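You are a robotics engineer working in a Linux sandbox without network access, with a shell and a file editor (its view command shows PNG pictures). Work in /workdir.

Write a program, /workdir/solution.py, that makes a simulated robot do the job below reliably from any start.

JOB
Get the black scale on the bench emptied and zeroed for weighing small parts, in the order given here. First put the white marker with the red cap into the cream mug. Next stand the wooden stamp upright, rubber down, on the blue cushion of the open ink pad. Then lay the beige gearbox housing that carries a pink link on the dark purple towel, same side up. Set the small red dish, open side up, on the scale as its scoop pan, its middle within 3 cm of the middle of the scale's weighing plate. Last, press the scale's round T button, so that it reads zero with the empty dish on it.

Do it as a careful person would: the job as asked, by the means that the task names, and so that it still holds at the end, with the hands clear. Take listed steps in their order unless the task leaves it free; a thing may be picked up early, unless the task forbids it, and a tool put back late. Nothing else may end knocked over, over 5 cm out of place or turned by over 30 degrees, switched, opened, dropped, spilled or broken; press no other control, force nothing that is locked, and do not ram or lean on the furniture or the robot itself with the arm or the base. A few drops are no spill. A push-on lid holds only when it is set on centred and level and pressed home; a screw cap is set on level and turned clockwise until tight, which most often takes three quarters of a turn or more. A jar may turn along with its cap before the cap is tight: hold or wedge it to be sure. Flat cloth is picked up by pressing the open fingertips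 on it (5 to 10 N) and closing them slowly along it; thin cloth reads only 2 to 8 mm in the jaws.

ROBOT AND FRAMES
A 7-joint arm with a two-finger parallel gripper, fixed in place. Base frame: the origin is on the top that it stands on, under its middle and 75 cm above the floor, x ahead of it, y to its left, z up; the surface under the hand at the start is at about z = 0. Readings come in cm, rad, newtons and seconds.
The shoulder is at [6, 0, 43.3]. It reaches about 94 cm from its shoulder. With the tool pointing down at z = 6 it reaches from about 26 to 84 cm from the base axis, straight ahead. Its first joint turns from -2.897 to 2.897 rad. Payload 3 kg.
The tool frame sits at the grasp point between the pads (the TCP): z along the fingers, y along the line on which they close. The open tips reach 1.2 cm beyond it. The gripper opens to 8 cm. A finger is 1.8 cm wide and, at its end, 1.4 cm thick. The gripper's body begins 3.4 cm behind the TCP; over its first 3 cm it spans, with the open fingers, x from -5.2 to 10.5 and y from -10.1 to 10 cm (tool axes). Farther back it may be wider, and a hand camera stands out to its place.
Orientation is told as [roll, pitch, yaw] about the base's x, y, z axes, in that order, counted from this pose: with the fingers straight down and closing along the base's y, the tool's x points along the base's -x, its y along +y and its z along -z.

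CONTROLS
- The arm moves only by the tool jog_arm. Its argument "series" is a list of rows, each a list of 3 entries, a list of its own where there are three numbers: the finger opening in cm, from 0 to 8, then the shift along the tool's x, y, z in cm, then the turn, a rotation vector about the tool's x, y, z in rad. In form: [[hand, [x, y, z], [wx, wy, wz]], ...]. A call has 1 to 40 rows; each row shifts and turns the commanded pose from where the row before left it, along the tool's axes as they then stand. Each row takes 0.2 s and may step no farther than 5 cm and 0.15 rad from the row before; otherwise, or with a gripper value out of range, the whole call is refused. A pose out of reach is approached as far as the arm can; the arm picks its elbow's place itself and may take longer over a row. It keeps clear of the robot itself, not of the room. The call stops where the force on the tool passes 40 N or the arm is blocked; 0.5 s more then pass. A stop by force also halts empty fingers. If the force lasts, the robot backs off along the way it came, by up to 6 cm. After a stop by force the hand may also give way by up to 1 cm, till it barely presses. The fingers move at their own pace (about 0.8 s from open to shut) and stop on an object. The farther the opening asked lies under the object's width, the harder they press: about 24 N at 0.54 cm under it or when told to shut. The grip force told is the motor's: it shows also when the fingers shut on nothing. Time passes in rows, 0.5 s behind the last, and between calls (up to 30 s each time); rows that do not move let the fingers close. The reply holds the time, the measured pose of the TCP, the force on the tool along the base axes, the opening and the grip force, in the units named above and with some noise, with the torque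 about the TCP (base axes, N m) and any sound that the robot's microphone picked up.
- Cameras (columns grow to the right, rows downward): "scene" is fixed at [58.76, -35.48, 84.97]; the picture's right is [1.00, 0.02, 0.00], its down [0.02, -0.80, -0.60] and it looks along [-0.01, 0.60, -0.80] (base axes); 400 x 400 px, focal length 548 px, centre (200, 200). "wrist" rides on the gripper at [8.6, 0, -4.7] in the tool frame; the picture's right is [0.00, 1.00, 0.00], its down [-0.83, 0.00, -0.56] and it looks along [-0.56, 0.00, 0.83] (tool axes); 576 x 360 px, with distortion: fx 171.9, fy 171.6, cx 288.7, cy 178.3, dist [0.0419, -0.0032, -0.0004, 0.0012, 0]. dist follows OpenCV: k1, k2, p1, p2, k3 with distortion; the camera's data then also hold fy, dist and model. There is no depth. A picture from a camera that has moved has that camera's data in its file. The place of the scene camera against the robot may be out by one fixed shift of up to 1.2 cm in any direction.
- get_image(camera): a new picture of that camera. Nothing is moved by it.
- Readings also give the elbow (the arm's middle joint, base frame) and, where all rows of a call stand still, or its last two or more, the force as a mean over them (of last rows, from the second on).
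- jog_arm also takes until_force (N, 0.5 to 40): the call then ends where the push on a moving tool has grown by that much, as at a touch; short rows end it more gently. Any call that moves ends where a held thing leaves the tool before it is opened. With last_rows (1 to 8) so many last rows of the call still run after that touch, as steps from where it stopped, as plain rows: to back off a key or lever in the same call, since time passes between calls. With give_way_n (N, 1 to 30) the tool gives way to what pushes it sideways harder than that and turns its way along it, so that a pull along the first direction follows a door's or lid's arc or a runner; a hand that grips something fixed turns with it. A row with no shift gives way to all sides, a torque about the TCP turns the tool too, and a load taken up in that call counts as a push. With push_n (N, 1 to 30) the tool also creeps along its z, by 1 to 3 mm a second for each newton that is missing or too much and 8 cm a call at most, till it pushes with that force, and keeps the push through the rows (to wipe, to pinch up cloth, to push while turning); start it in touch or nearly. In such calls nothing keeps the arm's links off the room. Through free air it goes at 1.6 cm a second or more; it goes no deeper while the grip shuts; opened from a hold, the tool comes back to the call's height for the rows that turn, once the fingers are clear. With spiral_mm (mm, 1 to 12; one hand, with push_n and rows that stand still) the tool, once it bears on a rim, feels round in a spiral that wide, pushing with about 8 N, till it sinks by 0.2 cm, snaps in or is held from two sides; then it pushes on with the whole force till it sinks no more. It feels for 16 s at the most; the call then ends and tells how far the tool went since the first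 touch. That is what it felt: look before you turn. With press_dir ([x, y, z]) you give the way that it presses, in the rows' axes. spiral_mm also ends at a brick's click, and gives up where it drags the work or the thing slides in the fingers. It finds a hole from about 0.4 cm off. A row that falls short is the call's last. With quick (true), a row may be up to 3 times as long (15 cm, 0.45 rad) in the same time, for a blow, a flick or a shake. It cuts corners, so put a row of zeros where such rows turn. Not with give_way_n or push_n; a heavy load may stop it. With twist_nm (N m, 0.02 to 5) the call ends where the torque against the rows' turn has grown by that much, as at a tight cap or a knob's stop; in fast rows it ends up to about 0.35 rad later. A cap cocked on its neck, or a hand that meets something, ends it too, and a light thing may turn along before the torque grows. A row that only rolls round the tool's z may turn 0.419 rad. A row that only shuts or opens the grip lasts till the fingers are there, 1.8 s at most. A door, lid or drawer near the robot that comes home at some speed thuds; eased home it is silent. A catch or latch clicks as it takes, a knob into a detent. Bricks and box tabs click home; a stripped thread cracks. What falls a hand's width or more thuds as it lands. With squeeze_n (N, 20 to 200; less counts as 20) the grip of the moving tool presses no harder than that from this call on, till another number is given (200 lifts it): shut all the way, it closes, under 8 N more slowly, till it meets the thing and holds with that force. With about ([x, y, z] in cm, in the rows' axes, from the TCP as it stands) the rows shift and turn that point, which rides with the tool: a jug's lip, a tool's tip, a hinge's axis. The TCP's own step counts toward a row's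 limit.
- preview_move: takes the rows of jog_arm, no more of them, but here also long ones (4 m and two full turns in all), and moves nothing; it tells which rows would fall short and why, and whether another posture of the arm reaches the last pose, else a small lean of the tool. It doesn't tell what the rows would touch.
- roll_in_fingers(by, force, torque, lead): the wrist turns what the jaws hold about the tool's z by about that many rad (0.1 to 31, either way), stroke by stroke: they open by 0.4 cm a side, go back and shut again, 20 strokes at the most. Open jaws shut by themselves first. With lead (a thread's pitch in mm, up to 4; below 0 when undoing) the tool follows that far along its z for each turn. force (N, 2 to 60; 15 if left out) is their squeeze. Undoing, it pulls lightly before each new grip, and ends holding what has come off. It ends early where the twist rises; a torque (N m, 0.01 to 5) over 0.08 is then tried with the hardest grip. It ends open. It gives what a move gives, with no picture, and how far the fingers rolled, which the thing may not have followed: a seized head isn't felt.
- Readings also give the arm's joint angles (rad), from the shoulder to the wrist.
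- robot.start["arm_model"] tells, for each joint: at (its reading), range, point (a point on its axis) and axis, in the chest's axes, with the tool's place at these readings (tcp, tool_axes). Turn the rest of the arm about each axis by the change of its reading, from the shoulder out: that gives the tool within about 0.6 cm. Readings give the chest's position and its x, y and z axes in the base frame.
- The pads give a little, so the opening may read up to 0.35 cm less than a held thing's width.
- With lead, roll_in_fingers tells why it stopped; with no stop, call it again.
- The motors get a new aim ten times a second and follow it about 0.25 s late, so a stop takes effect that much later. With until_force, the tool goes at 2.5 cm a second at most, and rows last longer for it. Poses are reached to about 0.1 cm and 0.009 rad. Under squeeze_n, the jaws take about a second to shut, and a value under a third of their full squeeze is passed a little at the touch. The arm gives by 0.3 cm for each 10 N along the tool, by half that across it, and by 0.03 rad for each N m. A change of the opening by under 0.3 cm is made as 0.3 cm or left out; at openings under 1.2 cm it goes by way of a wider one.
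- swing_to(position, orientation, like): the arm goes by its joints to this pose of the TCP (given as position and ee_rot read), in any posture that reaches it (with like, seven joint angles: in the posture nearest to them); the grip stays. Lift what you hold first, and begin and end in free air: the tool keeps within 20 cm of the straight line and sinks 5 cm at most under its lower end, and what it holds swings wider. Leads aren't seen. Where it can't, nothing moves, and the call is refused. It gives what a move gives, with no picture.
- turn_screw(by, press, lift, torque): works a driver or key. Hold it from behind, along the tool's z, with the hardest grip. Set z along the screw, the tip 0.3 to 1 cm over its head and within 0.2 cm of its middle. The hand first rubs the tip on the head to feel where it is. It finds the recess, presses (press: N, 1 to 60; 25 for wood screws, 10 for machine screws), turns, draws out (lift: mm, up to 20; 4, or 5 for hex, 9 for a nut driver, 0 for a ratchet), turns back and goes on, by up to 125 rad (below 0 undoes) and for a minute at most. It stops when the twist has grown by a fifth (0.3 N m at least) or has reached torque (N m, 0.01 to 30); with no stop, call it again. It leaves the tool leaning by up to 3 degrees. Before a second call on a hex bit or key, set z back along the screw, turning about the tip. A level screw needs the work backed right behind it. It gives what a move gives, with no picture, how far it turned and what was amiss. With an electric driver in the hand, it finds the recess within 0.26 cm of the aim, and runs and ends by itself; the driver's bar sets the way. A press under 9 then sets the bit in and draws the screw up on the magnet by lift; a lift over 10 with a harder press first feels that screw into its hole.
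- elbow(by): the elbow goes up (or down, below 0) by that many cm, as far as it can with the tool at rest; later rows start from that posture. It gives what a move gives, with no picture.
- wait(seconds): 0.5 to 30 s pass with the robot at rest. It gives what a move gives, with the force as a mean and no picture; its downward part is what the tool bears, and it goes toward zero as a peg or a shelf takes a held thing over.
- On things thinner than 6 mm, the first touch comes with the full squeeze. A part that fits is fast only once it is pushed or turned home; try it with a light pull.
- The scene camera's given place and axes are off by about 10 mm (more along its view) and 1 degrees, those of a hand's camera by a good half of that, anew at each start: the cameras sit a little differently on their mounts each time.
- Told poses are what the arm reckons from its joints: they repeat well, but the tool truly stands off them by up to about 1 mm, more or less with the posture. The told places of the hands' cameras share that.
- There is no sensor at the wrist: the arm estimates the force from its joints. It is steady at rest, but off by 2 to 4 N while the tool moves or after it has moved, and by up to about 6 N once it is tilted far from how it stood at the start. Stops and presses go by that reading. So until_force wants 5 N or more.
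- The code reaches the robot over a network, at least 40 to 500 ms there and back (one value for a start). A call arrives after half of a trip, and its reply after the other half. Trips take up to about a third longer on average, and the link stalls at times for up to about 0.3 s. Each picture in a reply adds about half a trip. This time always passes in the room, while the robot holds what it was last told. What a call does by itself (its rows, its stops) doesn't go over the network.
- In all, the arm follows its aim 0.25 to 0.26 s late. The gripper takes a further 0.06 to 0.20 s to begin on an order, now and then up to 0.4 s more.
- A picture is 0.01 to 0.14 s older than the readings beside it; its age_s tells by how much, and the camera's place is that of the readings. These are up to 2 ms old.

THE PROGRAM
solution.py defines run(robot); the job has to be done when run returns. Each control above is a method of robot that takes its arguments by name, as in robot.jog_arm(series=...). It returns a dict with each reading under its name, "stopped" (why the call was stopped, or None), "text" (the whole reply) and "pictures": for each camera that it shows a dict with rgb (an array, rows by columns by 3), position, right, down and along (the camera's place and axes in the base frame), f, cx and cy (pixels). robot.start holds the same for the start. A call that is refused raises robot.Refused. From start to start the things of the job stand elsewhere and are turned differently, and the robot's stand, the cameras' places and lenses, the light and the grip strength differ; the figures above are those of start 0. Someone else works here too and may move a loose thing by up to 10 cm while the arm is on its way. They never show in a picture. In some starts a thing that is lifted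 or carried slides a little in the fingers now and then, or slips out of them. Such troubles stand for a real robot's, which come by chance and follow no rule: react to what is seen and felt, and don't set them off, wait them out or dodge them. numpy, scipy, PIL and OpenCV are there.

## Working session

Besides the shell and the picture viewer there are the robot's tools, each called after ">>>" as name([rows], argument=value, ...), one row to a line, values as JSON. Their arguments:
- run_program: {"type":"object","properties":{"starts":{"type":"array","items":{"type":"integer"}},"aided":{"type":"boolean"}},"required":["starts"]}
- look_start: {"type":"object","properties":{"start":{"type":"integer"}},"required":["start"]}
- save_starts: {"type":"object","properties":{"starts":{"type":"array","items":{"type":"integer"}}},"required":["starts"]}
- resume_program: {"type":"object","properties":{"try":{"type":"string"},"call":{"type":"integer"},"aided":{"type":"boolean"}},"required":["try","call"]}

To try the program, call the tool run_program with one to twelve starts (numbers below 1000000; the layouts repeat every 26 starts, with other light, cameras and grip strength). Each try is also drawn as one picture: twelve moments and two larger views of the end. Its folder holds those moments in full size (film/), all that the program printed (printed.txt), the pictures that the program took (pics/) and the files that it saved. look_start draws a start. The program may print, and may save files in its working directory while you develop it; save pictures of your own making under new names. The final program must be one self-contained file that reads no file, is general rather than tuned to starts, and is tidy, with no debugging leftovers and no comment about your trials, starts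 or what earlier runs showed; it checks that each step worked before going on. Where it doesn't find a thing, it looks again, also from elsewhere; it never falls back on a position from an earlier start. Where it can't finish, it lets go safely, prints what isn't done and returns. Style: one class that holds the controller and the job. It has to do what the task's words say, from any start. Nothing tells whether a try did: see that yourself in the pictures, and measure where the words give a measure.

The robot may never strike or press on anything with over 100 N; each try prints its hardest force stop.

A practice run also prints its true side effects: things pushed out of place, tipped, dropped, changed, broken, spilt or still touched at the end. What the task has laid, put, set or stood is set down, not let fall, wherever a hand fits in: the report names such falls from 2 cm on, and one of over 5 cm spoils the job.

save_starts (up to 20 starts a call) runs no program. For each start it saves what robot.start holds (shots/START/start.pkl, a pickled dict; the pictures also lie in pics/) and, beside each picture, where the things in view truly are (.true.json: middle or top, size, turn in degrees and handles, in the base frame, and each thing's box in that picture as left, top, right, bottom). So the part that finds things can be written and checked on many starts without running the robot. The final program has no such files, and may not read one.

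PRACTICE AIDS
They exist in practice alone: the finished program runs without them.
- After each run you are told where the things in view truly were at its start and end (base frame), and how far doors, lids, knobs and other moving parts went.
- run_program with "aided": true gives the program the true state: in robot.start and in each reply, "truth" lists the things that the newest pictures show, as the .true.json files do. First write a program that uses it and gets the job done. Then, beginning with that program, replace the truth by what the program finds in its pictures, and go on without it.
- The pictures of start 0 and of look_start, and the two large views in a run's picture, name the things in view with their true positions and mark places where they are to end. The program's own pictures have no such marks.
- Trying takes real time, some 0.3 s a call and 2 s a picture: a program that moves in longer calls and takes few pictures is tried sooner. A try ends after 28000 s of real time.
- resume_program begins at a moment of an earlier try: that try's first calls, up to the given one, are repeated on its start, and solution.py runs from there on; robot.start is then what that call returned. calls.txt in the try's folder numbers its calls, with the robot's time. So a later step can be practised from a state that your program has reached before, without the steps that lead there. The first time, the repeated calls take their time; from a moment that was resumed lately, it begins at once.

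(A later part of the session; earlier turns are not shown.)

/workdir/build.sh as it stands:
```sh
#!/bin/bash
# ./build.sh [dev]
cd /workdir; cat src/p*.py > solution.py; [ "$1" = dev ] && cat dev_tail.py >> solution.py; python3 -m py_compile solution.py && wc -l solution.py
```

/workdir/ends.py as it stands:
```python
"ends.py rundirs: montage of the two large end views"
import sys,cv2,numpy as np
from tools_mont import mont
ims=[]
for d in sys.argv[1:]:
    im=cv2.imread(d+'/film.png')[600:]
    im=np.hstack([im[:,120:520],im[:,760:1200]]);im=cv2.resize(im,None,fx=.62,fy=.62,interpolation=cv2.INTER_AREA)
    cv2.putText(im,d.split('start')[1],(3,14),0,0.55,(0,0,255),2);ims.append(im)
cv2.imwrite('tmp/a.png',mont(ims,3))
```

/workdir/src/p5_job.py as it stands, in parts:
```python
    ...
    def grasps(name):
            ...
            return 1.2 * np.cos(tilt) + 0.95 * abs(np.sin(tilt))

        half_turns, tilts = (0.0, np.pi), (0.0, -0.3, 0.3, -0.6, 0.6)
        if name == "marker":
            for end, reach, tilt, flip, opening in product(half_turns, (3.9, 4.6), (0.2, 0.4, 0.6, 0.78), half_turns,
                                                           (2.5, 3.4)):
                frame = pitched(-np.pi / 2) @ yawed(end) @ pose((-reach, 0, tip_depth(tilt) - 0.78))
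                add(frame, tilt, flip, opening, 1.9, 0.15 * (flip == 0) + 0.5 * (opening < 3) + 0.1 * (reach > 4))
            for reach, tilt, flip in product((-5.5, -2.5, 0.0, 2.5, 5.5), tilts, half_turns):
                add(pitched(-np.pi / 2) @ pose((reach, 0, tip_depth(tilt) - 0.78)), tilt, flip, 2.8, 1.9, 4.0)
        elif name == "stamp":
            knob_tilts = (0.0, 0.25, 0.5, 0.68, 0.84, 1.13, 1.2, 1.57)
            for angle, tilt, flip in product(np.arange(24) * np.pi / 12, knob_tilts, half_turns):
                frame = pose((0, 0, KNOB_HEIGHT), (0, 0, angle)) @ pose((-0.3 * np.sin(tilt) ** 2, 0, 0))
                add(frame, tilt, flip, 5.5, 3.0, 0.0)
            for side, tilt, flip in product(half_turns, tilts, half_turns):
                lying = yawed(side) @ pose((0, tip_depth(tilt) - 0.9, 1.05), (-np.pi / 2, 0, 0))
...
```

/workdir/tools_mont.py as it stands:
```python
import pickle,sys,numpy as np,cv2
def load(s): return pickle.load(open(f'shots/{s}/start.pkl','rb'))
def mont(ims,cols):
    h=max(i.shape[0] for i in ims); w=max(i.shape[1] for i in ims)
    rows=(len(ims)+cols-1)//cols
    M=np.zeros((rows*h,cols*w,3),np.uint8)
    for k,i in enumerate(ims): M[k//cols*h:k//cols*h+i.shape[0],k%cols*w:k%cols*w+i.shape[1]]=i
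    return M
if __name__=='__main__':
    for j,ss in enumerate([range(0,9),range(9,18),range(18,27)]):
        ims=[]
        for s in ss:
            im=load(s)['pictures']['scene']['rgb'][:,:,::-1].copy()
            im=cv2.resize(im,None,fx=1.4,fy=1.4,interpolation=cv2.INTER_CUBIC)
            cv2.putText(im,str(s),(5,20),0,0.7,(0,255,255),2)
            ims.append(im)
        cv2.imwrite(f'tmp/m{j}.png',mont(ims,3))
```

```bash
cd /workdir && cp src/p5_job.py tmp/p5_before.py && python3 - <<'E'
p='src/p5_job.py';s=open(p).read()
s=s.replace("product((-5.5, -2.5, 0.0, 2.5, 5.5), tilts, half_turns)","product((-6.1, -5.0, -2.5, 0.0, 2.5, 5.0, 6.1), (*tilts, -0.9, 0.9, -1.1, 1.1), half_turns)")
open(p,'w').write(s)
E
(timeout 500 python3 t_fall.py marker 5 40 > tmp/fm.txt &  timeout 500 python3 t_fall.py marker 7 80 > tmp/fs.txt; wait); grep -E "NONE|way|^[0-9]+ [0-9]+$" tmp/fm.txt tmp/fs.txt
```

```text
tmp/fm.txt: 5 r38 z0.9: NONE hou9.0 dis6.8 mug0.5 w2 pickable:False 2s
tmp/fm.txt: 4 r31 z0.9: NONE dis1.1 mug0.4 w2 pickable:False 2s
tmp/fm.txt: 5 r46 z0.9: NONE sta7.8 hou7.3 mug2.8 sca1.1 w2 pickable:True 2s
tmp/fm.txt:37 40
tmp/fs.txt: 1 r53 z0.9: NONE sta8.4 hou6.9 mug3.1 sca0.9 w2 pickable:False 2s
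tmp/fs.txt:12 r36 z0.9: way#64(w2,lie) goal#27 3s
tmp/fs.txt: 2 r52 z0.9: way#127(w2,lie) goal#23 4s
tmp/fs.txt: 5 r43 z0.9: NONE sta11.4 hou4.8 mug4.8 sca0.1 w2 pickable:False 2s
tmp/fs.txt: 5 r42 z0.9: NONE sta11.0 hou2.9 dis9.0 mug1.8 sca0.6 w2 pickable:True 2s
tmp/fs.txt: 8 r66 z0.9: NONE sta8.3 hou6.9 mug7.0 sca0.8 w2 pickable:False 1s
tmp/fs.txt: 1 r55 z2.7: NONE sta4.7 hou1.0 mug6.6 sca0.0 w2 pickable:False 2s
tmp/fs.txt:11 r64 z0.9: NONE sta9.5 hou7.7 sca0.3 w2 pickable:False 1s
tmp/fs.txt:74 80
```

```bash
cd /workdir && python3 - <<'E'
p='src/p5_job.py';s=open(p).read()
old="""            for reach, tilt, flip in product((-6.1, -5.0, -2.5, 0.0, 2.5, 5.0, 6.1), (*tilts, -0.9, 0.9, -1.1, 1.1), half_turns):
"""
new="""            for reach, tilt, flip in product((-6.1, -5.0, -2.5, 0.0, 2.5, 5.0, 6.1), (*tilts, -0.9, 0.9, -1.1, 1.1),
                                             half_turns):
"""
assert old in s
open(p,'w').write(s.replace(old,new))
E
awk 'length>120' src/*.py; python3 t_plan.py marker | cut -c1-110; ./build.sh dev; python3 ends.py $(ls -d runs/014_start* | grep -v 121)
```

```text
 0 | ma #54 o2.5 cl0.2/2.1>1.3 r68>46 lean23>50 sp2.9>2.9 2s
 1 | ma #50 o2.5 cl0.3/2.4>1.4 r49>54 lean11>61 sp2.8>3.0 2s
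 2 | ma #59 o3.4 cl3.0/3.7>1.3 r71>45 lean34>38 sp-1.8>1.0 2s
 3 | ma #55 o3.4 cl2.4/1.6>1.3 r59>28 lean23>50 sp2.9>1.9 2s
 4 | ma #23 o3.4 cl3.7/2.4>1.3 r60>25 lean23>50 sp3.1>2.1 2s
 5 | ma #50 o2.5 cl0.4/2.3>1.4 r49>32 lean11>61 sp2.8>2.8 2s
 6 | ma #23 o3.4 cl0.5/2.4>1.3 r62>46 lean23>50 sp2.7>2.7 2s
 7 | ma #54 o2.5 cl0.3/2.4>1.3 r59>59 lean23>50 sp2.9>3.3 1s
 8 | ma #54 o2.5 cl0.2/1.5>1.3 r59>53 lean23>50 sp2.9>2.7 2s
 9 | ma #54 o2.5 cl0.2/2.1>1.3 r59>31 lean23>50 sp2.9>2.7 2s
10 | ma #50 o2.5 cl0.3/2.4>1.4 r49>28 lean11>61 sp2.8>1.4 2s
11 | ma #23 o3.4 cl2.4/1.8>1.3 r63>35 lean23>50 sp3.0>3.1 2s
12 | ma #27 o3.4 cl4.7/1.2>1.3 r58>35 lean34>38 sp-0.3>1.2 3s
13 | ma #54 o2.5 cl0.2/2.1>1.3 r68>43 lean23>50 sp2.9>3.0 2s
14 | ma #51 o3.4 cl0.6/2.2>1.4 r59>27 lean11>61 sp2.9>1.5 2s
15 | ma #55 o3.4 cl2.7/2.4>1.3 r64>45 lean23>50 sp2.9>2.9 2s
16 | ma #55 o3.4 cl1.8/2.3>1.3 r68>49 lean23>50 sp2.9>2.9 3s
17 | ma #54 o2.5 cl0.2/2.1>1.3 r59>42 lean23>50 sp2.9>3.0 2s
18 | ma #54 o2.5 cl0.2/2.1>1.3 r59>30 lean23>50 sp2.9>2.9 2s
19 | ma #50 o2.5 cl0.3/2.4>1.4 r49>30 lean11>61 sp2.8>2.7 3s
20 | ma #54 o2.5 cl0.2/2.1>1.3 r59>40 lean23>50 sp2.9>2.8 2s
21 | ma #50 o2.5 cl0.4/2.3>1.4 r50>24 lean11>61 sp2.9>1.9 2s
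22 | ma #54 o2.5 cl0.2/2.1>1.3 r64>64 lean23>50 sp2.9>2.4 1s
23 | ma #54 o2.5 cl0.2/2.1>1.3 r59>53 lean23>50 sp2.9>3.0 2s
24 | ma #55 o3.4 cl1.4/1.9>1.3 r68>46 lean23>50 sp2.9>2.1 3s
25 | ma #54 o2.5 cl0.2/2.1>1.3 r59>27 lean23>50 sp2.9>1.8 2s
1252 solution.py
```

View /workdir/tmp/a.png

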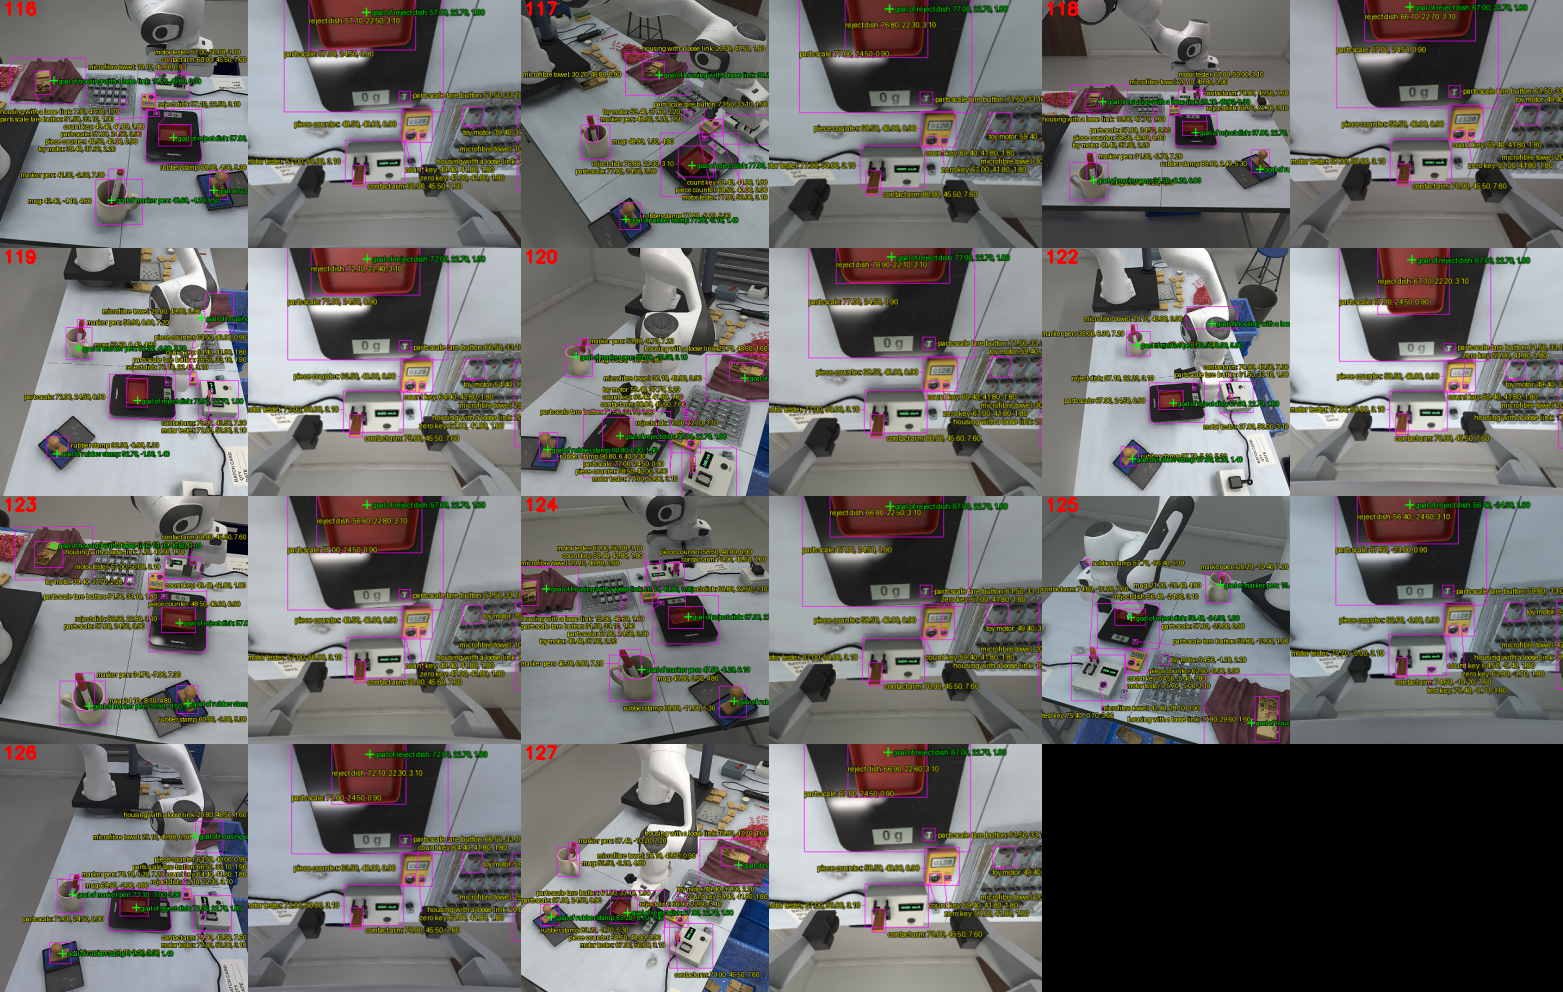

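>>> run_program(starts=[121,128,129,130,131,132,133,134,135,136,137,138], aided=false)

```text
start 121: the program ran to its end; ended at 272 s after 146 calls; force stops 0; side effects: none; picture: runs/016_start121/film.png
truly, at the start (base frame, cm): marker pen middle [67.0, 16.2, 2.7], turned 180.0 degrees; mug middle [47.4, 3.3, 4.8], turned 158.0 degrees; rubber stamp middle [70.7, 26.9, 5.7], turned 167.0 degrees; ink pad top [66.9, -9.7, 1.4], turned -12.0 degrees; housing with a loose link middle [62.8, 25.4, 2.9], turned 180.0 degrees; microfibre towel middle [20.1, 49.8, 0.9], its own corners [[21.9, 53.3, 0.3], [8.1, 62.7, 0.1], [7.9, 37.5, 0.4], [31.1, 37.3, 0.8]], 73% lying open; reject dish middle [31.9, 19.2, 1.3], turned 134.0 degrees; parts scale pan top [67.0, 22.7, 1.8], turned 180.0 degrees; parts scale tare button middle [61.5, 33.1, 1.9], slid to -0.0 (shut 0.0, open 0.2); toy motor middle [44.4, 37.5, 2.2], turned -179.0 degrees; toy motor middle [46.9, 37.6, 2.2], turned -178.0 degrees; toy motor middle [41.9, 37.4, 2.2], turned -178.0 degrees; crank link middle [61.4, 23.7, 3.5], turned 180.0 degrees; toy motor middle [49.4, 37.6, 2.2], turned -179.0 degrees; toy motor middle [44.3, 41.8, 2.2], turned -179.0 degrees; toy motor middle [46.8, 41.9, 2.2], turned -178.0 degrees
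truly, at the end (base frame, cm): marker pen middle [47.7, 3.1, 7.2], turned 168.0 degrees; mug middle [47.4, 3.3, 4.8], turned 158.0 degrees; rubber stamp middle [67.2, -9.8, 5.3], turned 168.0 degrees; ink pad top [66.9, -9.7, 1.4], turned -12.0 degrees; housing with a loose link middle [15.3, 48.3, 1.6], turned -180.0 degrees; microfibre towel middle [20.1, 49.8, 0.9], its own corners [[21.9, 53.3, 0.3], [8.1, 62.7, 0.1], [7.9, 37.5, 0.4], [31.1, 37.3, 0.8]], 73% lying open; reject dish middle [66.8, 22.4, 3.1], turned 90.0 degrees; parts scale pan top [67.0, 22.7, 1.8], turned 180.0 degrees; parts scale tare button middle [61.5, 33.1, 1.9], slid to -0.0 (shut 0.0, open 0.2); contact arm middle [70.0, 45.5, 7.6], turned to 100.0 degrees (shut -4.0, open 100.0); count key middle [59.4, 41.8, 1.8], slid to -0.0 (shut 0.0, open 0.2); parts scale middle [67.0, 24.5, 0.9], turned 180.0 degrees; piece counter middle [58.5, 40.0, 0.9], turned 180.0 degrees; zero key middle [57.0, 41.8, 1.8], slid to -0.0 (shut 0.0, open 0.2); motor tester middle [67.0, 50.0, 3.1], turned 180.0 degrees; toy motor middle [49.4, 37.6, 2.2], turned -179.0 degrees
truly, parts that move: parts scale tare button slides from 0 (shut) to 2 (open) mm: -0 at the start, -0 to 1.4 on the way, -0 at the end; contact arm turns from -4 (shut) to 100 (open) degrees: 100 at the start, 100 to 100 on the way, 100 at the end; count key slides from 0 (shut) to 2 (open) mm: -0 at the start, -0 to -0 on the way, -0 at the end; zero key slides from 0 (shut) to 2 (open) mm: -0 at the start, -0 to -0 on the way, -0 at the end
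Done: the scale is emptied and reads zero with the dish on it.

start 128: the program ran to its end; ended at 367 s after 163 calls; force stops 0; side effects: none; picture: runs/016_start128/film.png
truly, at the start (base frame, cm): marker pen middle [77.0, 16.2, 2.7], turned 180.0 degrees; mug middle [54.1, -3.5, 4.8], turned -18.0 degrees; rubber stamp middle [81.6, 29.8, 5.7], turned -104.0 degrees; ink pad top [74.4, -4.5, 1.4], turned -105.0 degrees; housing with a loose link middle [72.1, 27.3, 3.0], turned -154.0 degrees; microfibre towel middle [30.1, 49.8, 0.9], its own corners [[31.9, 53.3, 0.3], [18.1, 62.7, 0.1], [17.9, 37.5, 0.4], [41.1, 37.3, 0.8]], 73% lying open; reject dish middle [37.2, 15.1, 1.3], turned -29.0 degrees; parts scale pan top [77.0, 22.7, 1.8], turned 180.0 degrees; toy motor middle [51.9, 37.4, 2.2], turned -178.0 degrees; toy motor middle [54.4, 37.5, 2.2], turned -179.0 degrees; toy motor middle [56.9, 37.6, 2.2], turned -178.0 degrees; toy motor middle [59.4, 37.6, 2.2], turned -179.0 degrees; crank link middle [71.6, 25.2, 3.6], turned -154.0 degrees; toy motor middle [51.8, 41.7, 2.2], turned -178.0 degrees; toy motor middle [49.3, 41.7, 2.2], turned -180.0 degrees; toy motor middle [54.3, 41.8, 2.2], turned -179.0 degrees
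truly, at the end (base frame, cm): marker pen middle [52.0, -1.4, 7.2], turned 115.0 degrees; mug middle [54.1, -3.5, 4.8], turned -18.0 degrees; rubber stamp middle [74.6, -4.5, 5.3], turned -103.0 degrees; ink pad top [74.4, -4.5, 1.4], turned -105.0 degrees; housing with a loose link middle [25.4, 48.7, 1.6], turned -179.0 degrees; microfibre towel middle [30.1, 49.8, 0.9], its own corners [[31.9, 53.3, 0.3], [18.1, 62.7, 0.1], [17.9, 37.5, 0.4], [41.1, 37.3, 0.8]], 73% lying open; reject dish middle [77.1, 22.8, 3.1], turned 1.0 degrees; parts scale pan top [77.0, 22.7, 1.8], turned 180.0 degrees; parts scale tare button middle [71.5, 33.1, 1.9], slid to -0.0 (shut 0.0, open 0.2); contact arm middle [80.0, 45.5, 7.6], turned to 100.0 degrees (shut -4.0, open 100.0); parts scale middle [77.0, 24.5, 0.9], turned 180.0 degrees; count key middle [69.4, 41.8, 1.8], slid to -0.0 (shut 0.0, open 0.2); piece counter middle [68.5, 40.0, 0.9], turned 180.0 degrees; zero key middle [67.0, 41.8, 1.8], slid to -0.0 (shut 0.0, open 0.2); motor tester middle [77.0, 50.0, 3.1], turned 180.0 degrees; toy motor middle [59.4, 37.6, 2.2], turned -179.0 degrees
truly, parts that move: contact arm turns from -4 (shut) to 100 (open) degrees: 100 at the start, 100 to 100 on the way, 100 at the end; count key slides from 0 (shut) to 2 (open) mm: -0 at the start, -0 to -0 on the way, -0 at the end; zero key slides from 0 (shut) to 2 (open) mm: -0 at the start, -0 to -0 on the way, -0 at the end; test key slides from 0 (shut) to 2 (open) mm: -0 at the start, -0 to -0 on the way, -0 at the end; parts scale tare button slides from 0 (shut) to 2 (open) mm: -0 at the start, -0 to 1.4 on the way, -0 at the end
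Starting anew, since the dish slipped out of the fingers.
Done: the scale is emptied and reads zero with the dish on it.

start 129: the program ran to its end; ended at 270 s after 143 calls; force stops 0; side effects: none; picture: runs/016_start129/film.png
truly, at the start (base frame, cm): marker pen middle [67.0, 16.2, 2.7], turned 180.0 degrees; mug middle [31.9, 0.1, 4.8], turned 148.0 degrees; rubber stamp middle [70.9, 23.2, 5.7], turned 56.0 degrees; ink pad top [72.5, 3.8, 1.4], turned -99.0 degrees; housing with a loose link middle [62.8, 25.4, 2.9], turned 180.0 degrees; microfibre towel middle [20.1, 49.8, 0.9], its own corners [[21.9, 53.3, 0.3], [8.1, 62.7, 0.1], [7.9, 37.5, 0.4], [31.1, 37.3, 0.8]], 73% lying open; reject dish middle [44.0, 19.1, 1.3], turned 97.0 degrees; parts scale pan top [67.0, 22.7, 1.8], turned 180.0 degrees; parts scale tare button middle [61.5, 33.1, 1.9], slid to -0.0 (shut 0.0, open 0.2); toy motor middle [41.9, 37.4, 2.2], turned -178.0 degrees; toy motor middle [39.3, 41.7, 2.2], turned -180.0 degrees; toy motor middle [36.7, 45.9, 2.2], turned -180.0 degrees; toy motor middle [44.4, 37.5, 2.2], turned -179.0 degrees; toy motor middle [41.8, 41.7, 2.2], turned -178.0 degrees; toy motor middle [39.2, 46.0, 2.2], turned -178.0 degrees
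truly, at the end (base frame, cm): mug middle [31.9, 0.1, 4.8], turned 148.0 degrees; rubber stamp middle [72.4, 3.8, 5.3], turned 78.0 degrees; housing with a loose link middle [15.6, 48.5, 1.6], turned -180.0 degrees; microfibre towel middle [20.1, 49.8, 0.9], its own corners [[21.9, 53.3, 0.3], [8.1, 62.7, 0.0], [7.9, 37.5, 0.4], [31.1, 37.3, 0.8]], 73% lying open; reject dish middle [66.9, 22.4, 3.1], turned 90.0 degrees; parts scale pan top [67.0, 22.7, 1.8], turned 180.0 degrees; parts scale tare button middle [61.5, 33.1, 1.9], slid to -0.0 (shut 0.0, open 0.2); contact arm middle [70.0, 45.5, 7.6], turned to 100.0 degrees (shut -4.0, open 100.0); parts scale middle [67.0, 24.5, 0.9], turned 180.0 degrees; count key middle [59.4, 41.8, 1.8], slid to -0.0 (shut 0.0, open 0.2); piece counter middle [58.5, 40.0, 0.9], turned 180.0 degrees; zero key middle [57.0, 41.8, 1.8], slid to -0.0 (shut 0.0, open 0.2); motor tester middle [67.0, 50.0, 3.1], turned 180.0 degrees; toy motor middle [49.4, 37.6, 2.2], turned -179.0 degrees; test key middle [63.8, 52.8, 3.6], slid to -0.0 (shut 0.0, open 0.2); toy motor middle [49.3, 41.9, 2.2], turned -179.0 degrees
truly, parts that move: parts scale tare button slides from 0 (shut) to 2 (open) mm: -0 at the start, -0 to 1.5 on the way, -0 at the end; contact arm turns from -4 (shut) to 100 (open) degrees: 100 at the start, 100 to 100 on the way, 100 at the end; count key slides from 0 (shut) to 2 (open) mm: -0 at the start, -0 to -0 on the way, -0 at the end; zero key slides from 0 (shut) to 2 (open) mm: -0 at the start, -0 to -0 on the way, -0 at the end; test key slides from 0 (shut) to 2 (open) mm: -0 at the start, -0 to -0 on the way, -0 at the end
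Done: the scale is emptied and reads zero with the dish on it.

start 130: the program ran to its end; ended at 280 s after 149 calls; force stops 0; side effects: none; picture: runs/016_start130/film.png
truly, at the start (base frame, cm): marker pen middle [77.0, 16.2, 2.7], turned 180.0 degrees; mug middle [53.1, 0.7, 4.8], turned -102.0 degrees; rubber stamp middle [80.7, 23.7, 5.7], turned 62.0 degrees; ink pad top [78.0, 6.7, 1.4], turned -156.0 degrees; housing with a loose link middle [72.8, 25.4, 2.9], turned 180.0 degrees; microfibre towel middle [30.1, 49.8, 0.9], its own corners [[31.9, 53.3, 0.3], [18.1, 62.7, 0.1], [17.9, 37.5, 0.4], [41.1, 37.3, 0.8]], 73% lying open; reject dish middle [57.0, 27.8, 1.3], turned -8.0 degrees; parts scale pan top [77.0, 22.7, 1.8], turned 180.0 degrees; toy motor middle [46.7, 45.9, 2.2], turned -180.0 degrees; toy motor middle [49.3, 41.7, 2.2], turned -180.0 degrees; toy motor middle [49.2, 46.0, 2.2], turned -178.0 degrees; motor cover middle [15.0, 33.2, 0.6], turned -105.0 degrees; toy motor middle [51.8, 41.7, 2.2], turned -178.0 degrees; toy motor middle [51.7, 46.0, 2.2], turned -179.0 degrees; toy motor middle [51.9, 37.4, 2.2], turned -178.0 degrees; toy motor middle [51.6, 50.3, 2.2], turned -178.0 degrees
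truly, at the end (base frame, cm): marker pen middle [52.1, 3.2, 7.2], turned 162.0 degrees; mug middle [53.1, 0.7, 4.8], turned -102.0 degrees; rubber stamp middle [78.1, 6.6, 5.3], turned 23.0 degrees; ink pad top [78.0, 6.7, 1.4], turned -156.0 degrees; housing with a loose link middle [27.5, 48.1, 1.7], turned -149.0 degrees; microfibre towel middle [30.1, 49.8, 0.9], its own corners [[32.0, 53.2, 0.3], [18.1, 62.7, 0.0], [17.9, 37.5, 0.4], [41.0, 37.3, 0.9]], 73% lying open; reject dish middle [76.6, 22.5, 3.1], turned 0.0 degrees; parts scale pan top [77.0, 22.7, 1.8], turned 180.0 degrees; parts scale tare button middle [71.5, 33.1, 1.9], slid to -0.0 (shut 0.0, open 0.2); contact arm middle [80.0, 45.5, 7.6], turned to 100.0 degrees (shut -4.0, open 100.0); parts scale middle [77.0, 24.5, 0.9], turned 180.0 degrees; count key middle [69.4, 41.8, 1.8], slid to -0.0 (shut 0.0, open 0.2); piece counter middle [68.5, 40.0, 0.9], turned 180.0 degrees; zero key middle [67.0, 41.8, 1.8], slid to -0.0 (shut 0.0, open 0.2); motor tester middle [77.0, 50.0, 3.1], turned 180.0 degrees; toy motor middle [59.4, 37.6, 2.2], turned -179.0 degrees
truly, parts that move: contact arm turns from -4 (shut) to 100 (open) degrees: 100 at the start, 100 to 100 on the way, 100 at the end; count key slides from 0 (shut) to 2 (open) mm: -0 at the start, -0 to -0 on the way, -0 at the end; parts scale tare button slides from 0 (shut) to 2 (open) mm: -0 at the start, -0 to 1.4 on the way, -0 at the end; zero key slides from 0 (shut) to 2 (open) mm: -0 at the start, -0 to -0 on the way, -0 at the end
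Done: the scale is emptied and reads zero with the dish on it.

start 131: the program ran to its end; ended at 278 s after 145 calls; force stops 0; side effects: none; picture: runs/016_start131/film.png
truly, at the start (base frame, cm): marker pen middle [57.0, 16.2, 2.7], turned -180.0 degrees; mug middle [62.4, 2.3, 4.8], turned -62.0 degrees; rubber stamp middle [60.5, 23.3, 5.7], turned -16.0 degrees; ink pad top [78.5, 8.5, 1.4], turned -4.0 degrees; housing with a loose link middle [52.7, 25.4, 2.9], turned 180.0 degrees; microfibre towel middle [10.1, 49.8, 0.9], its own corners [[11.9, 53.3, 0.3], [-1.9, 62.7, 0.1], [-2.2, 37.5, 0.4], [21.0, 37.3, 0.8]], 73% lying open; reject dish middle [29.4, 14.5, 1.3], turned -51.0 degrees; parts scale pan top [57.0, 22.7, 1.8], turned 180.0 degrees; parts scale tare button middle [51.5, 33.1, 1.9], slid to -0.0 (shut 0.0, open 0.2); toy motor middle [26.7, 45.9, 2.2], turned -180.0 degrees; toy motor middle [29.3, 41.7, 2.2], turned -180.0 degrees; toy motor middle [29.2, 46.0, 2.2], turned -178.0 degrees; toy motor middle [31.8, 41.8, 2.2], turned -178.0 degrees; toy motor middle [31.7, 46.1, 2.2], turned -179.0 degrees; toy motor middle [31.9, 37.5, 2.2], turned -178.0 degrees; blister tray middle [33.0, 43.9, 2.1], turned -179.0 degrees
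truly, at the end (base frame, cm): marker pen middle [60.1, 4.3, 7.1], turned 172.0 degrees; mug middle [62.4, 2.3, 4.8], turned -62.0 degrees; rubber stamp middle [78.5, 8.4, 5.3], turned -2.0 degrees; ink pad top [78.5, 8.5, 1.4], turned -4.0 degrees; housing with a loose link middle [5.3, 48.6, 1.6], turned -180.0 degrees; microfibre towel middle [10.1, 49.8, 0.9], its own corners [[11.9, 53.3, 0.3], [-2.0, 62.7, 0.0], [-2.2, 37.5, 0.5], [21.0, 37.3, 0.8]], 73% lying open; reject dish middle [56.8, 22.5, 3.1], turned -1.0 degrees; parts scale pan top [57.0, 22.7, 1.8], turned 180.0 degrees; parts scale tare button middle [51.5, 33.1, 1.9], slid to -0.0 (shut 0.0, open 0.2); contact arm middle [60.0, 45.6, 7.6], turned to 100.0 degrees (shut -4.0, open 100.0); parts scale middle [57.0, 24.5, 0.9], turned 180.0 degrees; count key middle [49.4, 41.8, 1.8], slid to -0.0 (shut 0.0, open 0.2); piece counter middle [48.5, 40.0, 0.9], turned 180.0 degrees; zero key middle [47.0, 41.8, 1.8], slid to -0.0 (shut 0.0, open 0.2); motor tester middle [57.0, 50.0, 3.1], turned 180.0 degrees; toy motor middle [39.4, 37.7, 2.2], turned -179.0 degrees
truly, parts that move: parts scale tare button slides from 0 (shut) to 2 (open) mm: -0 at the start, -0 to 1.5 on the way, -0 at the end; contact arm turns from -4 (shut) to 100 (open) degrees: 100 at the start, 100 to 100 on the way, 100 at the end; count key slides from 0 (shut) to 2 (open) mm: -0 at the start, -0 to -0 on the way, -0 at the end; zero key slides from 0 (shut) to 2 (open) mm: -0 at the start, -0 to -0 on the way, -0 at the end
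Done: the scale is emptied and reads zero with the dish on it.

start 132: the program ran to its end; ended at 280 s after 139 calls; force stops 0; side effects: none; picture: runs/016_start132/film.png
truly, at the start (base frame, cm): marker pen middle [74.1, 22.7, 2.7], turned -88.0 degrees; mug middle [49.9, 5.4, 4.8], turned 93.0 degrees; rubber stamp middle [69.5, 25.6, 5.7], turned 86.0 degrees; ink pad top [92.5, 3.2, 1.4], turned 100.0 degrees; housing with a loose link middle [61.6, 26.8, 3.0], turned -179.0 degrees; microfibre towel middle [20.1, 49.8, 0.9], its own corners [[21.9, 53.3, 0.3], [8.1, 62.7, 0.1], [7.8, 37.5, 0.4], [31.0, 37.3, 0.8]], 73% lying open; reject dish middle [25.0, 18.5, 1.3], turned 85.0 degrees; parts scale pan top [67.0, 22.7, 1.8], turned 180.0 degrees
truly, at the end (base frame, cm): marker pen middle [50.7, 4.9, 7.1], turned 65.0 degrees; mug middle [49.9, 5.4, 4.8], turned 93.0 degrees; rubber stamp middle [92.5, 3.3, 5.3], turned 100.0 degrees; housing with a loose link middle [17.3, 47.2, 1.7], turned -165.0 degrees; microfibre towel middle [20.1, 49.8, 0.9], its own corners [[21.9, 53.2, 0.3], [8.1, 62.7, 0.0], [7.8, 37.5, 0.4], [31.0, 37.3, 0.9]], 73% lying open; reject dish middle [67.4, 22.7, 3.1], turned 90.0 degrees; parts scale pan top [67.0, 22.7, 1.8], turned 180.0 degrees; parts scale tare button middle [61.5, 33.1, 1.9], slid to -0.0 (shut 0.0, open 0.2); contact arm middle [70.0, 45.6, 7.6], turned to 100.0 degrees (shut -4.0, open 100.0); parts scale middle [67.0, 24.5, 0.9], turned 180.0 degrees; count key middle [59.4, 41.8, 1.8], slid to -0.0 (shut 0.0, open 0.2); piece counter middle [58.5, 40.0, 0.9], turned 180.0 degrees; zero key middle [57.0, 41.8, 1.8], slid to -0.0 (shut 0.0, open 0.2); motor tester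 middle [67.0, 50.0, 3.1], turned 180.0 degrees; test key middle [63.8, 52.8, 3.6], slid to -0.0 (shut 0.0, open 0.2); toy motor middle [49.4, 37.7, 2.2], turned -179.0 degrees
truly, parts that move: contact arm turns from -4 (shut) to 100 (open) degrees: 100 at the start, 100 to 100 on the way, 100 at the end; count key slides from 0 (shut) to 2 (open) mm: -0 at the start, -0 to -0 on the way, -0 at the end; zero key slides from 0 (shut) to 2 (open) mm: -0 at the start, -0 to -0 on the way, -0 at the end; parts scale tare button slides from 0 (shut) to 2 (open) mm: -0 at the start, -0 to 1.5 on the way, -0 at the end; test key slides from 0 (shut) to 2 (open) mm: -0 at the start, -0 to -0 on the way, -0 at the end
Done: the scale is emptied and reads zero with the dish on it.

start 133: the program ran to its end; ended at 319 s after 165 calls; force stops 0; side effects: none; picture: runs/016_start133/film.png
truly, at the start (base frame, cm): marker pen middle [67.0, 16.2, 2.7], turned 180.0 degrees; mug middle [31.9, -3.9, 4.8], turned 162.0 degrees; rubber stamp middle [72.3, 21.2, 5.7], turned 5.0 degrees; ink pad top [91.3, -3.4, 1.4], turned -136.0 degrees; housing with a loose link middle [61.7, 29.0, 3.1], turned 8.0 degrees; microfibre towel middle [20.1, 49.8, 0.9], its own corners [[21.9, 53.3, 0.3], [8.1, 62.7, 0.1], [7.9, 37.5, 0.4], [31.1, 37.3, 0.8]], 73% lying open; reject dish middle [34.9, 21.2, 1.3], turned 9.0 degrees; parts scale pan top [67.0, 22.7, 1.8], turned 180.0 degrees
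truly, at the end (base frame, cm): marker pen middle [33.3, -2.8, 7.3], turned 100.0 degrees; mug middle [31.9, -3.9, 4.8], turned 162.0 degrees; housing with a loose link middle [16.2, 48.6, 1.6], turned 0.0 degrees; microfibre towel middle [20.1, 49.8, 0.9], its own corners [[21.9, 53.3, 0.3], [8.1, 62.7, 0.1], [7.9, 37.5, 0.4], [31.1, 37.3, 0.8]], 73% lying open; reject dish middle [66.9, 22.5, 3.1], turned 0.0 degrees; parts scale pan top [67.0, 22.7, 1.8], turned 180.0 degrees; parts scale tare button middle [61.5, 33.1, 1.9], slid to -0.0 (shut 0.0, open 0.2); contact arm middle [70.0, 45.5, 7.6], turned to 100.0 degrees (shut -4.0, open 100.0); count key middle [59.4, 41.8, 1.8], slid to -0.0 (shut 0.0, open 0.2); parts scale middle [67.0, 24.5, 0.9], turned 180.0 degrees; piece counter middle [58.5, 40.0, 0.9], turned 180.0 degrees; zero key middle [57.0, 41.8, 1.8], slid to -0.0 (shut 0.0, open 0.2); motor tester middle [67.0, 50.0, 3.1], turned 180.0 degrees; toy motor middle [49.4, 37.6, 2.2], turned -179.0 degrees; test key middle [63.8, 52.8, 3.6], slid to -0.0 (shut 0.0, open 0.2); toy motor middle [49.3, 41.9, 2.2], turned -179.0 degrees
truly, parts that move: contact arm turns from -4 (shut) to 100 (open) degrees: 100 at the start, 100 to 100 on the way, 100 at the end; count key slides from 0 (shut) to 2 (open) mm: -0 at the start, -0 to -0 on the way, -0 at the end; zero key slides from 0 (shut) to 2 (open) mm: -0 at the start, -0 to -0 on the way, -0 at the end; parts scale tare button slides from 0 (shut) to 2 (open) mm: -0 at the start, -0 to 1.5 on the way, -0 at the end; test key slides from 0 (shut) to 2 (open) mm: -0 at the start, -0 to -0 on the way, -0 at the end
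Starting anew, since the dish slipped out of the fingers.
Done: the scale is emptied and reads zero with the dish on it.

start 134: the program ran to its end; ended at 316 s after 142 calls; force stops 0; side effects: none; picture: runs/016_start134/film.png
truly, at the start (base frame, cm): marker pen middle [68.9, 16.0, 2.7], turned 12.0 degrees; mug middle [33.3, 3.1, 4.8], turned 35.0 degrees; rubber stamp middle [71.2, 22.8, 5.7], turned -88.0 degrees; ink pad top [89.4, 4.0, 1.4], turned -47.0 degrees; housing with a loose link middle [63.2, 29.0, 3.1], turned 17.0 degrees; microfibre towel middle [20.1, 49.8, 0.9], its own corners [[21.9, 53.3, 0.3], [8.1, 62.7, 0.1], [7.9, 37.5, 0.4], [31.1, 37.3, 0.8]], 73% lying open; reject dish middle [37.3, 17.6, 1.3], turned 66.0 degrees; parts scale pan top [67.0, 22.7, 1.8], turned 180.0 degrees
truly, at the end (base frame, cm): marker pen middle [30.9, 3.3, 7.1], turned -58.0 degrees; mug middle [33.3, 3.1, 4.8], turned 35.0 degrees; rubber stamp middle [89.4, 3.9, 5.3], turned -46.0 degrees; ink pad top [89.4, 4.0, 1.4], turned -47.0 degrees; housing with a loose link middle [16.3, 48.6, 1.6], turned 0.0 degrees; microfibre towel middle [20.1, 49.8, 0.9], its own corners [[21.9, 53.3, 0.3], [8.1, 62.7, 0.1], [7.9, 37.5, 0.5], [31.1, 37.3, 0.8]], 73% lying open; reject dish middle [67.4, 22.5, 3.1], turned 0.0 degrees; parts scale pan top [67.0, 22.7, 1.8], turned 180.0 degrees; parts scale tare button middle [61.5, 33.1, 1.9], slid to -0.0 (shut 0.0, open 0.2); contact arm middle [70.0, 45.5, 7.6], turned to 100.0 degrees (shut -4.0, open 100.0); parts scale middle [67.0, 24.5, 0.9], turned 180.0 degrees; count key middle [59.4, 41.8, 1.8], slid to -0.0 (shut 0.0, open 0.2); piece counter middle [58.5, 40.0,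 0.9], turned 180.0 degrees; zero key middle [57.0, 41.8, 1.8], slid to -0.0 (shut 0.0, open 0.2); motor tester middle [67.0, 50.0, 3.1], turned 180.0 degrees; toy motor middle [49.4, 37.6, 2.2], turned -179.0 degrees
truly, parts that move: contact arm turns from -4 (shut) to 100 (open) degrees: 100 at the start, 100 to 100 on the way, 100 at the end; count key slides from 0 (shut) to 2 (open) mm: -0 at the start, -0 to -0 on the way, -0 at the end; zero key slides from 0 (shut) to 2 (open) mm: -0 at the start, -0 to -0 on the way, -0 at the end; parts scale tare button slides from 0 (shut) to 2 (open) mm: -0 at the start, -0 to 1.6 on the way, -0 at the end
Done: the scale is emptied and reads zero with the dish on it.

start 135: the program ran to its end; ended at 305 s after 149 calls; force stops 0; side effects: none; picture: runs/016_start135/film.png
truly, at the start (base frame, cm): marker pen middle [57.0, 16.2, 2.7], turned 180.0 degrees; mug middle [39.0, 5.8, 4.8], turned -67.0 degrees; rubber stamp middle [61.2, 22.3, 5.7], turned 73.0 degrees; ink pad top [85.6, 9.1, 1.4], turned 167.0 degrees; housing with a loose link middle [52.4, 25.9, 2.9], turned 14.0 degrees; microfibre towel middle [10.1, 49.8, 0.9], its own corners [[11.9, 53.3, 0.3], [-1.9, 62.7, 0.1], [-2.1, 37.5, 0.4], [21.1, 37.3, 0.8]], 73% lying open; reject dish middle [32.6, 25.1, 1.3], turned -179.0 degrees; parts scale pan top [57.0, 22.7, 1.8], turned 180.0 degrees; parts scale tare button middle [51.5, 33.1, 1.9], slid to -0.0 (shut 0.0, open 0.2); crank link middle [53.3, 27.8, 3.5], turned 17.0 degrees; parts scale middle [57.0, 24.5, 0.9], turned 180.0 degrees
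truly, at the end (base frame, cm): mug middle [39.0, 5.8, 4.8], turned -67.0 degrees; rubber stamp middle [85.7, 9.0, 5.3], turned -15.0 degrees; ink pad top [85.6, 9.1, 1.4], turned 167.0 degrees; housing with a loose link middle [7.9, 48.6, 1.6], turned 31.0 degrees; microfibre towel middle [10.1, 49.8, 0.9], its own corners [[12.0, 53.2, 0.3], [-1.9, 62.7, 0.0], [-2.2, 37.5, 0.4], [21.0, 37.3, 0.9]], 73% lying open; reject dish middle [56.9, 22.2, 3.1], turned 179.0 degrees; parts scale pan top [57.0, 22.7, 1.8], turned 180.0 degrees; parts scale tare button middle [51.5, 33.1, 1.9], slid to -0.0 (shut 0.0, open 0.2); contact arm middle [60.0, 45.5, 7.6], turned to 100.0 degrees (shut -4.0, open 100.0); parts scale middle [57.0, 24.5, 0.9], turned 180.0 degrees; count key middle [49.4, 41.8, 1.8], slid to -0.0 (shut 0.0, open 0.2); piece counter middle [48.5, 40.0, 0.9], turned 180.0 degrees; zero key middle [47.0, 41.8, 1.8], slid to -0.0 (shut 0.0, open 0.2); motor tester middle [57.0, 50.0, 3.1], turned 180.0 degrees; toy motor middle [39.4, 37.6, 2.2], turned -179.0 degrees; test key middle [53.8, 52.8, 3.6], slid to -0.0 (shut 0.0, open 0.2)
truly, parts that move: parts scale tare button slides from 0 (shut) to 2 (open) mm: -0 at the start, -0 to 1.4 on the way, -0 at the end; contact arm turns from -4 (shut) to 100 (open) degrees: 100 at the start, 100 to 100 on the way, 100 at the end; count key slides from 0 (shut) to 2 (open) mm: -0 at the start, -0 to -0 on the way, -0 at the end; zero key slides from 0 (shut) to 2 (open) mm: -0 at the start, -0 to -0 on the way, -0 at the end; test key slides from 0 (shut) to 2 (open) mm: -0 at the start, -0 to -0 on the way, -0 at the end
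Done: the scale is emptied and reads zero with the dish on it.

start 136: the program ran to its end; ended at 307 s after 157 calls; force stops 0; side effects: none; picture: runs/016_start136/film.png
truly, at the start (base frame, cm): marker pen middle [70.1, 15.0, 2.7], turned -8.0 degrees; mug middle [55.1, -5.8, 4.8], turned 11.0 degrees; rubber stamp middle [77.0, 22.3, 5.7], turned -113.0 degrees; ink pad top [88.6, 3.6, 1.4], turned -37.0 degrees; housing with a loose link middle [67.8, 25.4, 2.9], turned 180.0 degrees; microfibre towel middle [25.1, 49.8, 0.9], its own corners [[26.9, 53.3, 0.3], [13.1, 62.7, 0.1], [12.9, 37.5, 0.4], [36.1, 37.3, 0.8]], 73% lying open; reject dish middle [35.3, 21.7, 1.3], turned -107.0 degrees; parts scale pan top [72.0, 22.7, 1.8], turned 180.0 degrees; parts scale tare button middle [66.5, 33.1, 1.9], slid to -0.0 (shut 0.0, open 0.2)
truly, at the end (base frame, cm): marker pen middle [52.1, -5.2, 7.1], turned -40.0 degrees; mug middle [55.1, -5.8, 4.8], turned 11.0 degrees; rubber stamp middle [88.5, 3.6, 5.3], turned 140.0 degrees; ink pad top [88.6, 3.6, 1.4], turned -37.0 degrees; housing with a loose link middle [21.3, 48.1, 1.6], turned -166.0 degrees; microfibre towel middle [25.2, 49.8, 0.9], its own corners [[27.0, 53.2, 0.3], [13.1, 62.7, 0.1], [12.9, 37.5, 0.4], [36.0, 37.3, 0.9]], 73% lying open; reject dish middle [71.9, 22.5, 3.1], turned -91.0 degrees; parts scale pan top [72.0, 22.7, 1.8], turned 180.0 degrees; parts scale tare button middle [66.5, 33.1, 1.9], slid to -0.0 (shut 0.0, open 0.2); contact arm middle [75.0, 45.5, 7.6], turned to 100.0 degrees (shut -4.0, open 100.0); parts scale middle [72.0, 24.5, 0.9], turned 180.0 degrees; count key middle [64.4, 41.8, 1.8], slid to -0.0 (shut 0.0, open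 0.2); piece counter middle [63.5, 40.0, 0.9], turned 180.0 degrees; zero key middle [62.0, 41.8, 1.8], slid to -0.0 (shut 0.0, open 0.2); motor tester middle [72.0, 50.0, 3.1], turned 180.0 degrees; toy motor middle [54.4, 37.6, 2.2], turned -179.0 degrees
truly, parts that move: parts scale tare button slides from 0 (shut) to 2 (open) mm: -0 at the start, -0 to 1.6 on the way, -0 at the end; contact arm turns from -4 (shut) to 100 (open) degrees: 100 at the start, 100 to 100 on the way, 100 at the end; count key slides from 0 (shut) to 2 (open) mm: -0 at the start, -0 to -0 on the way, -0 at the end; zero key slides from 0 (shut) to 2 (open) mm: -0 at the start, -0 to -0 on the way, -0 at the end; test key slides from 0 (shut) to 2 (open) mm: -0 at the start, -0 to -0 on the way, -0 at the end
Starting anew, since the dish or a thing beside it was moved.
Done: the scale is emptied and reads zero with the dish on it.

start 137: the program ran to its end; ended at 298 s after 156 calls; force stops 0; side effects: none; picture: runs/016_start137/film.png
truly, at the start (base frame, cm): marker pen middle [67.0, 16.2, 2.7], turned 180.0 degrees; mug middle [67.6, -6.6, 4.8], turned -43.0 degrees; rubber stamp middle [72.5, 25.5, 5.7], turned 180.0 degrees; ink pad top [84.5, 10.3, 1.4], turned -75.0 degrees; housing with a loose link middle [63.6, 25.4, 2.9], turned -168.0 degrees; microfibre towel middle [20.1, 49.8, 0.9], its own corners [[21.9, 53.3, 0.3], [8.1, 62.7, 0.1], [7.9, 37.5, 0.4], [31.1, 37.3, 0.8]], 73% lying open; reject dish middle [35.9, 18.3, 1.3], turned -77.0 degrees; parts scale pan top [67.0, 22.7, 1.8], turned 180.0 degrees; parts scale tare button middle [61.5, 33.1, 1.9], slid to -0.0 (shut 0.0, open 0.2); motor cover middle [5.0, 33.2,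 0.6], turned -105.0 degrees; toy motor middle [36.7, 45.9, 2.2], turned -180.0 degrees; toy motor middle [39.3, 41.7, 2.2], turned -180.0 degrees; toy motor middle [41.9, 37.4, 2.2], turned -178.0 degrees; toy motor middle [39.2, 46.0, 2.2], turned -178.0 degrees; toy motor middle [41.8, 41.7, 2.2], turned -178.0 degrees; bare housing middle [5.4, 21.1, 1.1], turned 171.0 degrees
truly, at the end (base frame, cm): marker pen middle [64.8, -5.5, 7.2], turned -178.0 degrees; mug middle [67.6, -6.6, 4.8], turned -43.0 degrees; rubber stamp middle [84.5, 10.4, 5.3], turned 107.0 degrees; ink pad top [84.5, 10.3, 1.4], turned -75.0 degrees; housing with a loose link middle [15.9, 48.5, 1.6], turned -179.0 degrees; microfibre towel middle [20.1, 49.8, 0.9], its own corners [[21.9, 53.3, 0.3], [8.1, 62.7, 0.1], [7.9, 37.5, 0.4], [31.1, 37.3, 0.8]], 73% lying open; reject dish middle [67.1, 22.5, 3.1], turned -90.0 degrees; parts scale pan top [67.0, 22.7, 1.8], turned 180.0 degrees; parts scale tare button middle [61.5, 33.1, 1.9], slid to -0.0 (shut 0.0, open 0.2); contact arm middle [70.0, 45.5, 7.6], turned to 100.0 degrees (shut -4.0, open 100.0); parts scale middle [67.0, 24.5, 0.9], turned 180.0 degrees; count key middle [59.4, 41.8, 1.8], slid to -0.0 (shut 0.0, open 0.2); piece counter middle [58.5, 40.0, 0.9], turned 180.0 degrees; zero key middle [57.0, 41.8, 1.8], slid to -0.0 (shut 0.0, open 0.2); motor tester middle [67.0, 50.0, 3.1], turned 180.0 degrees; toy motor middle [49.4, 37.6, 2.2], turned -179.0 degrees
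truly, parts that move: parts scale tare button slides from 0 (shut) to 2 (open) mm: -0 at the start, -0 to 1.5 on the way, -0 at the end; contact arm turns from -4 (shut) to 100 (open) degrees: 100 at the start, 100 to 100 on the way, 100 at the end; count key slides from 0 (shut) to 2 (open) mm: -0 at the start, -0 to -0 on the way, -0 at the end; zero key slides from 0 (shut) to 2 (open) mm: -0 at the start, -0 to -0 on the way, -0 at the end
Done: the scale is emptied and reads zero with the dish on it.

start 138: the program ran to its end; ended at 421 s after 233 calls; force stops 0; side effects: none; picture: runs/016_start138/film.png
truly, at the start (base frame, cm): marker pen middle [67.0, 16.2, 2.7], turned 180.0 degrees; mug middle [61.2, -1.3, 4.8], turned -67.0 degrees; rubber stamp middle [69.0, 24.1, 5.7], turned -95.0 degrees; ink pad top [88.8, -10.1, 1.4], turned 10.0 degrees; housing with a loose link middle [62.8, 25.4, 2.9], turned 180.0 degrees; microfibre towel middle [20.1, 49.8, 0.9], its own corners [[21.9, 53.3, 0.3], [8.1, 62.7, 0.1], [7.9, 37.5, 0.4], [31.1, 37.3, 0.8]], 73% lying open; reject dish middle [23.9, 23.1, 1.3], turned 159.0 degrees; parts scale pan top [67.0, 22.7, 1.8], turned 180.0 degrees; parts scale tare button middle [61.5, 33.1, 1.9], slid to -0.0 (shut 0.0, open 0.2); toy motor middle [36.7, 45.9, 2.2], turned -180.0 degrees; toy motor middle [39.3, 41.7, 2.2], turned -180.0 degrees; toy motor middle [39.2, 46.0, 2.2], turned -178.0 degrees; toy motor middle [41.8, 41.7, 2.2], turned -178.0 degrees; toy motor middle [41.9, 37.4, 2.2], turned -178.0 degrees; toy motor middle [41.7, 46.0, 2.2], turned -179.0 degrees; motor cover middle [5.0, 33.2, 0.6], turned -105.0 degrees
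truly, at the end (base frame, cm): marker pen middle [59.1, 0.9, 7.2], turned 162.0 degrees; mug middle [61.2, -1.3, 4.8], turned -67.0 degrees; rubber stamp middle [89.0, -10.1, 5.3], turned -169.0 degrees; ink pad top [88.8, -10.1, 1.4], turned 10.0 degrees; housing with a loose link middle [15.6, 48.6, 1.6], turned 180.0 degrees; microfibre towel middle [20.1, 49.8, 0.9], its own corners [[21.9, 53.3, 0.3], [8.1, 62.7, 0.0], [7.9, 37.5, 0.4], [31.1, 37.3, 0.8]], 73% lying open; reject dish middle [67.2, 22.6, 3.1], turned 180.0 degrees; parts scale pan top [67.0, 22.7, 1.8], turned 180.0 degrees; parts scale tare button middle [61.5, 33.1, 1.9], slid to -0.0 (shut 0.0, open 0.2); contact arm middle [70.0, 45.5, 7.6], turned to 100.0 degrees (shut -4.0, open 100.0); parts scale middle [67.0, 24.5, 0.9], turned 180.0 degrees; count key middle [59.4, 41.8, 1.8], slid to -0.0 (shut 0.0, open 0.2); piece counter middle [58.5, 40.0, 0.9], turned 180.0 degrees; zero key middle [57.0, 41.8, 1.8], slid to -0.0 (shut 0.0, open 0.2); motor tester middle [67.0, 50.0, 3.1], turned 180.0 degrees; toy motor middle [49.4, 37.6, 2.2], turned -179.0 degrees
truly, parts that move: parts scale tare button slides from 0 (shut) to 2 (open) mm: -0 at the start, -0 to 1.6 on the way, -0 at the end; contact arm turns from -4 (shut) to 100 (open) degrees: 100 at the start, 100 to 100 on the way, 100 at the end; count key slides from 0 (shut) to 2 (open) mm: -0 at the start, -0 to -0 on the way, -0 at the end; zero key slides from 0 (shut) to 2 (open) mm: -0 at the start, -0 to -0 on the way, -0 at the end
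Starting anew, since the dish slipped out of the fingers.
Starting anew, since the dish slipped out of the fingers.
Starting anew, since the dish slipped out of the fingers.
Starting anew, since the dish slipped out of the fingers.
Starting anew, since the dish slipped out of the fingers.
Done: the scale is emptied and reads zero with the dish on it.
```

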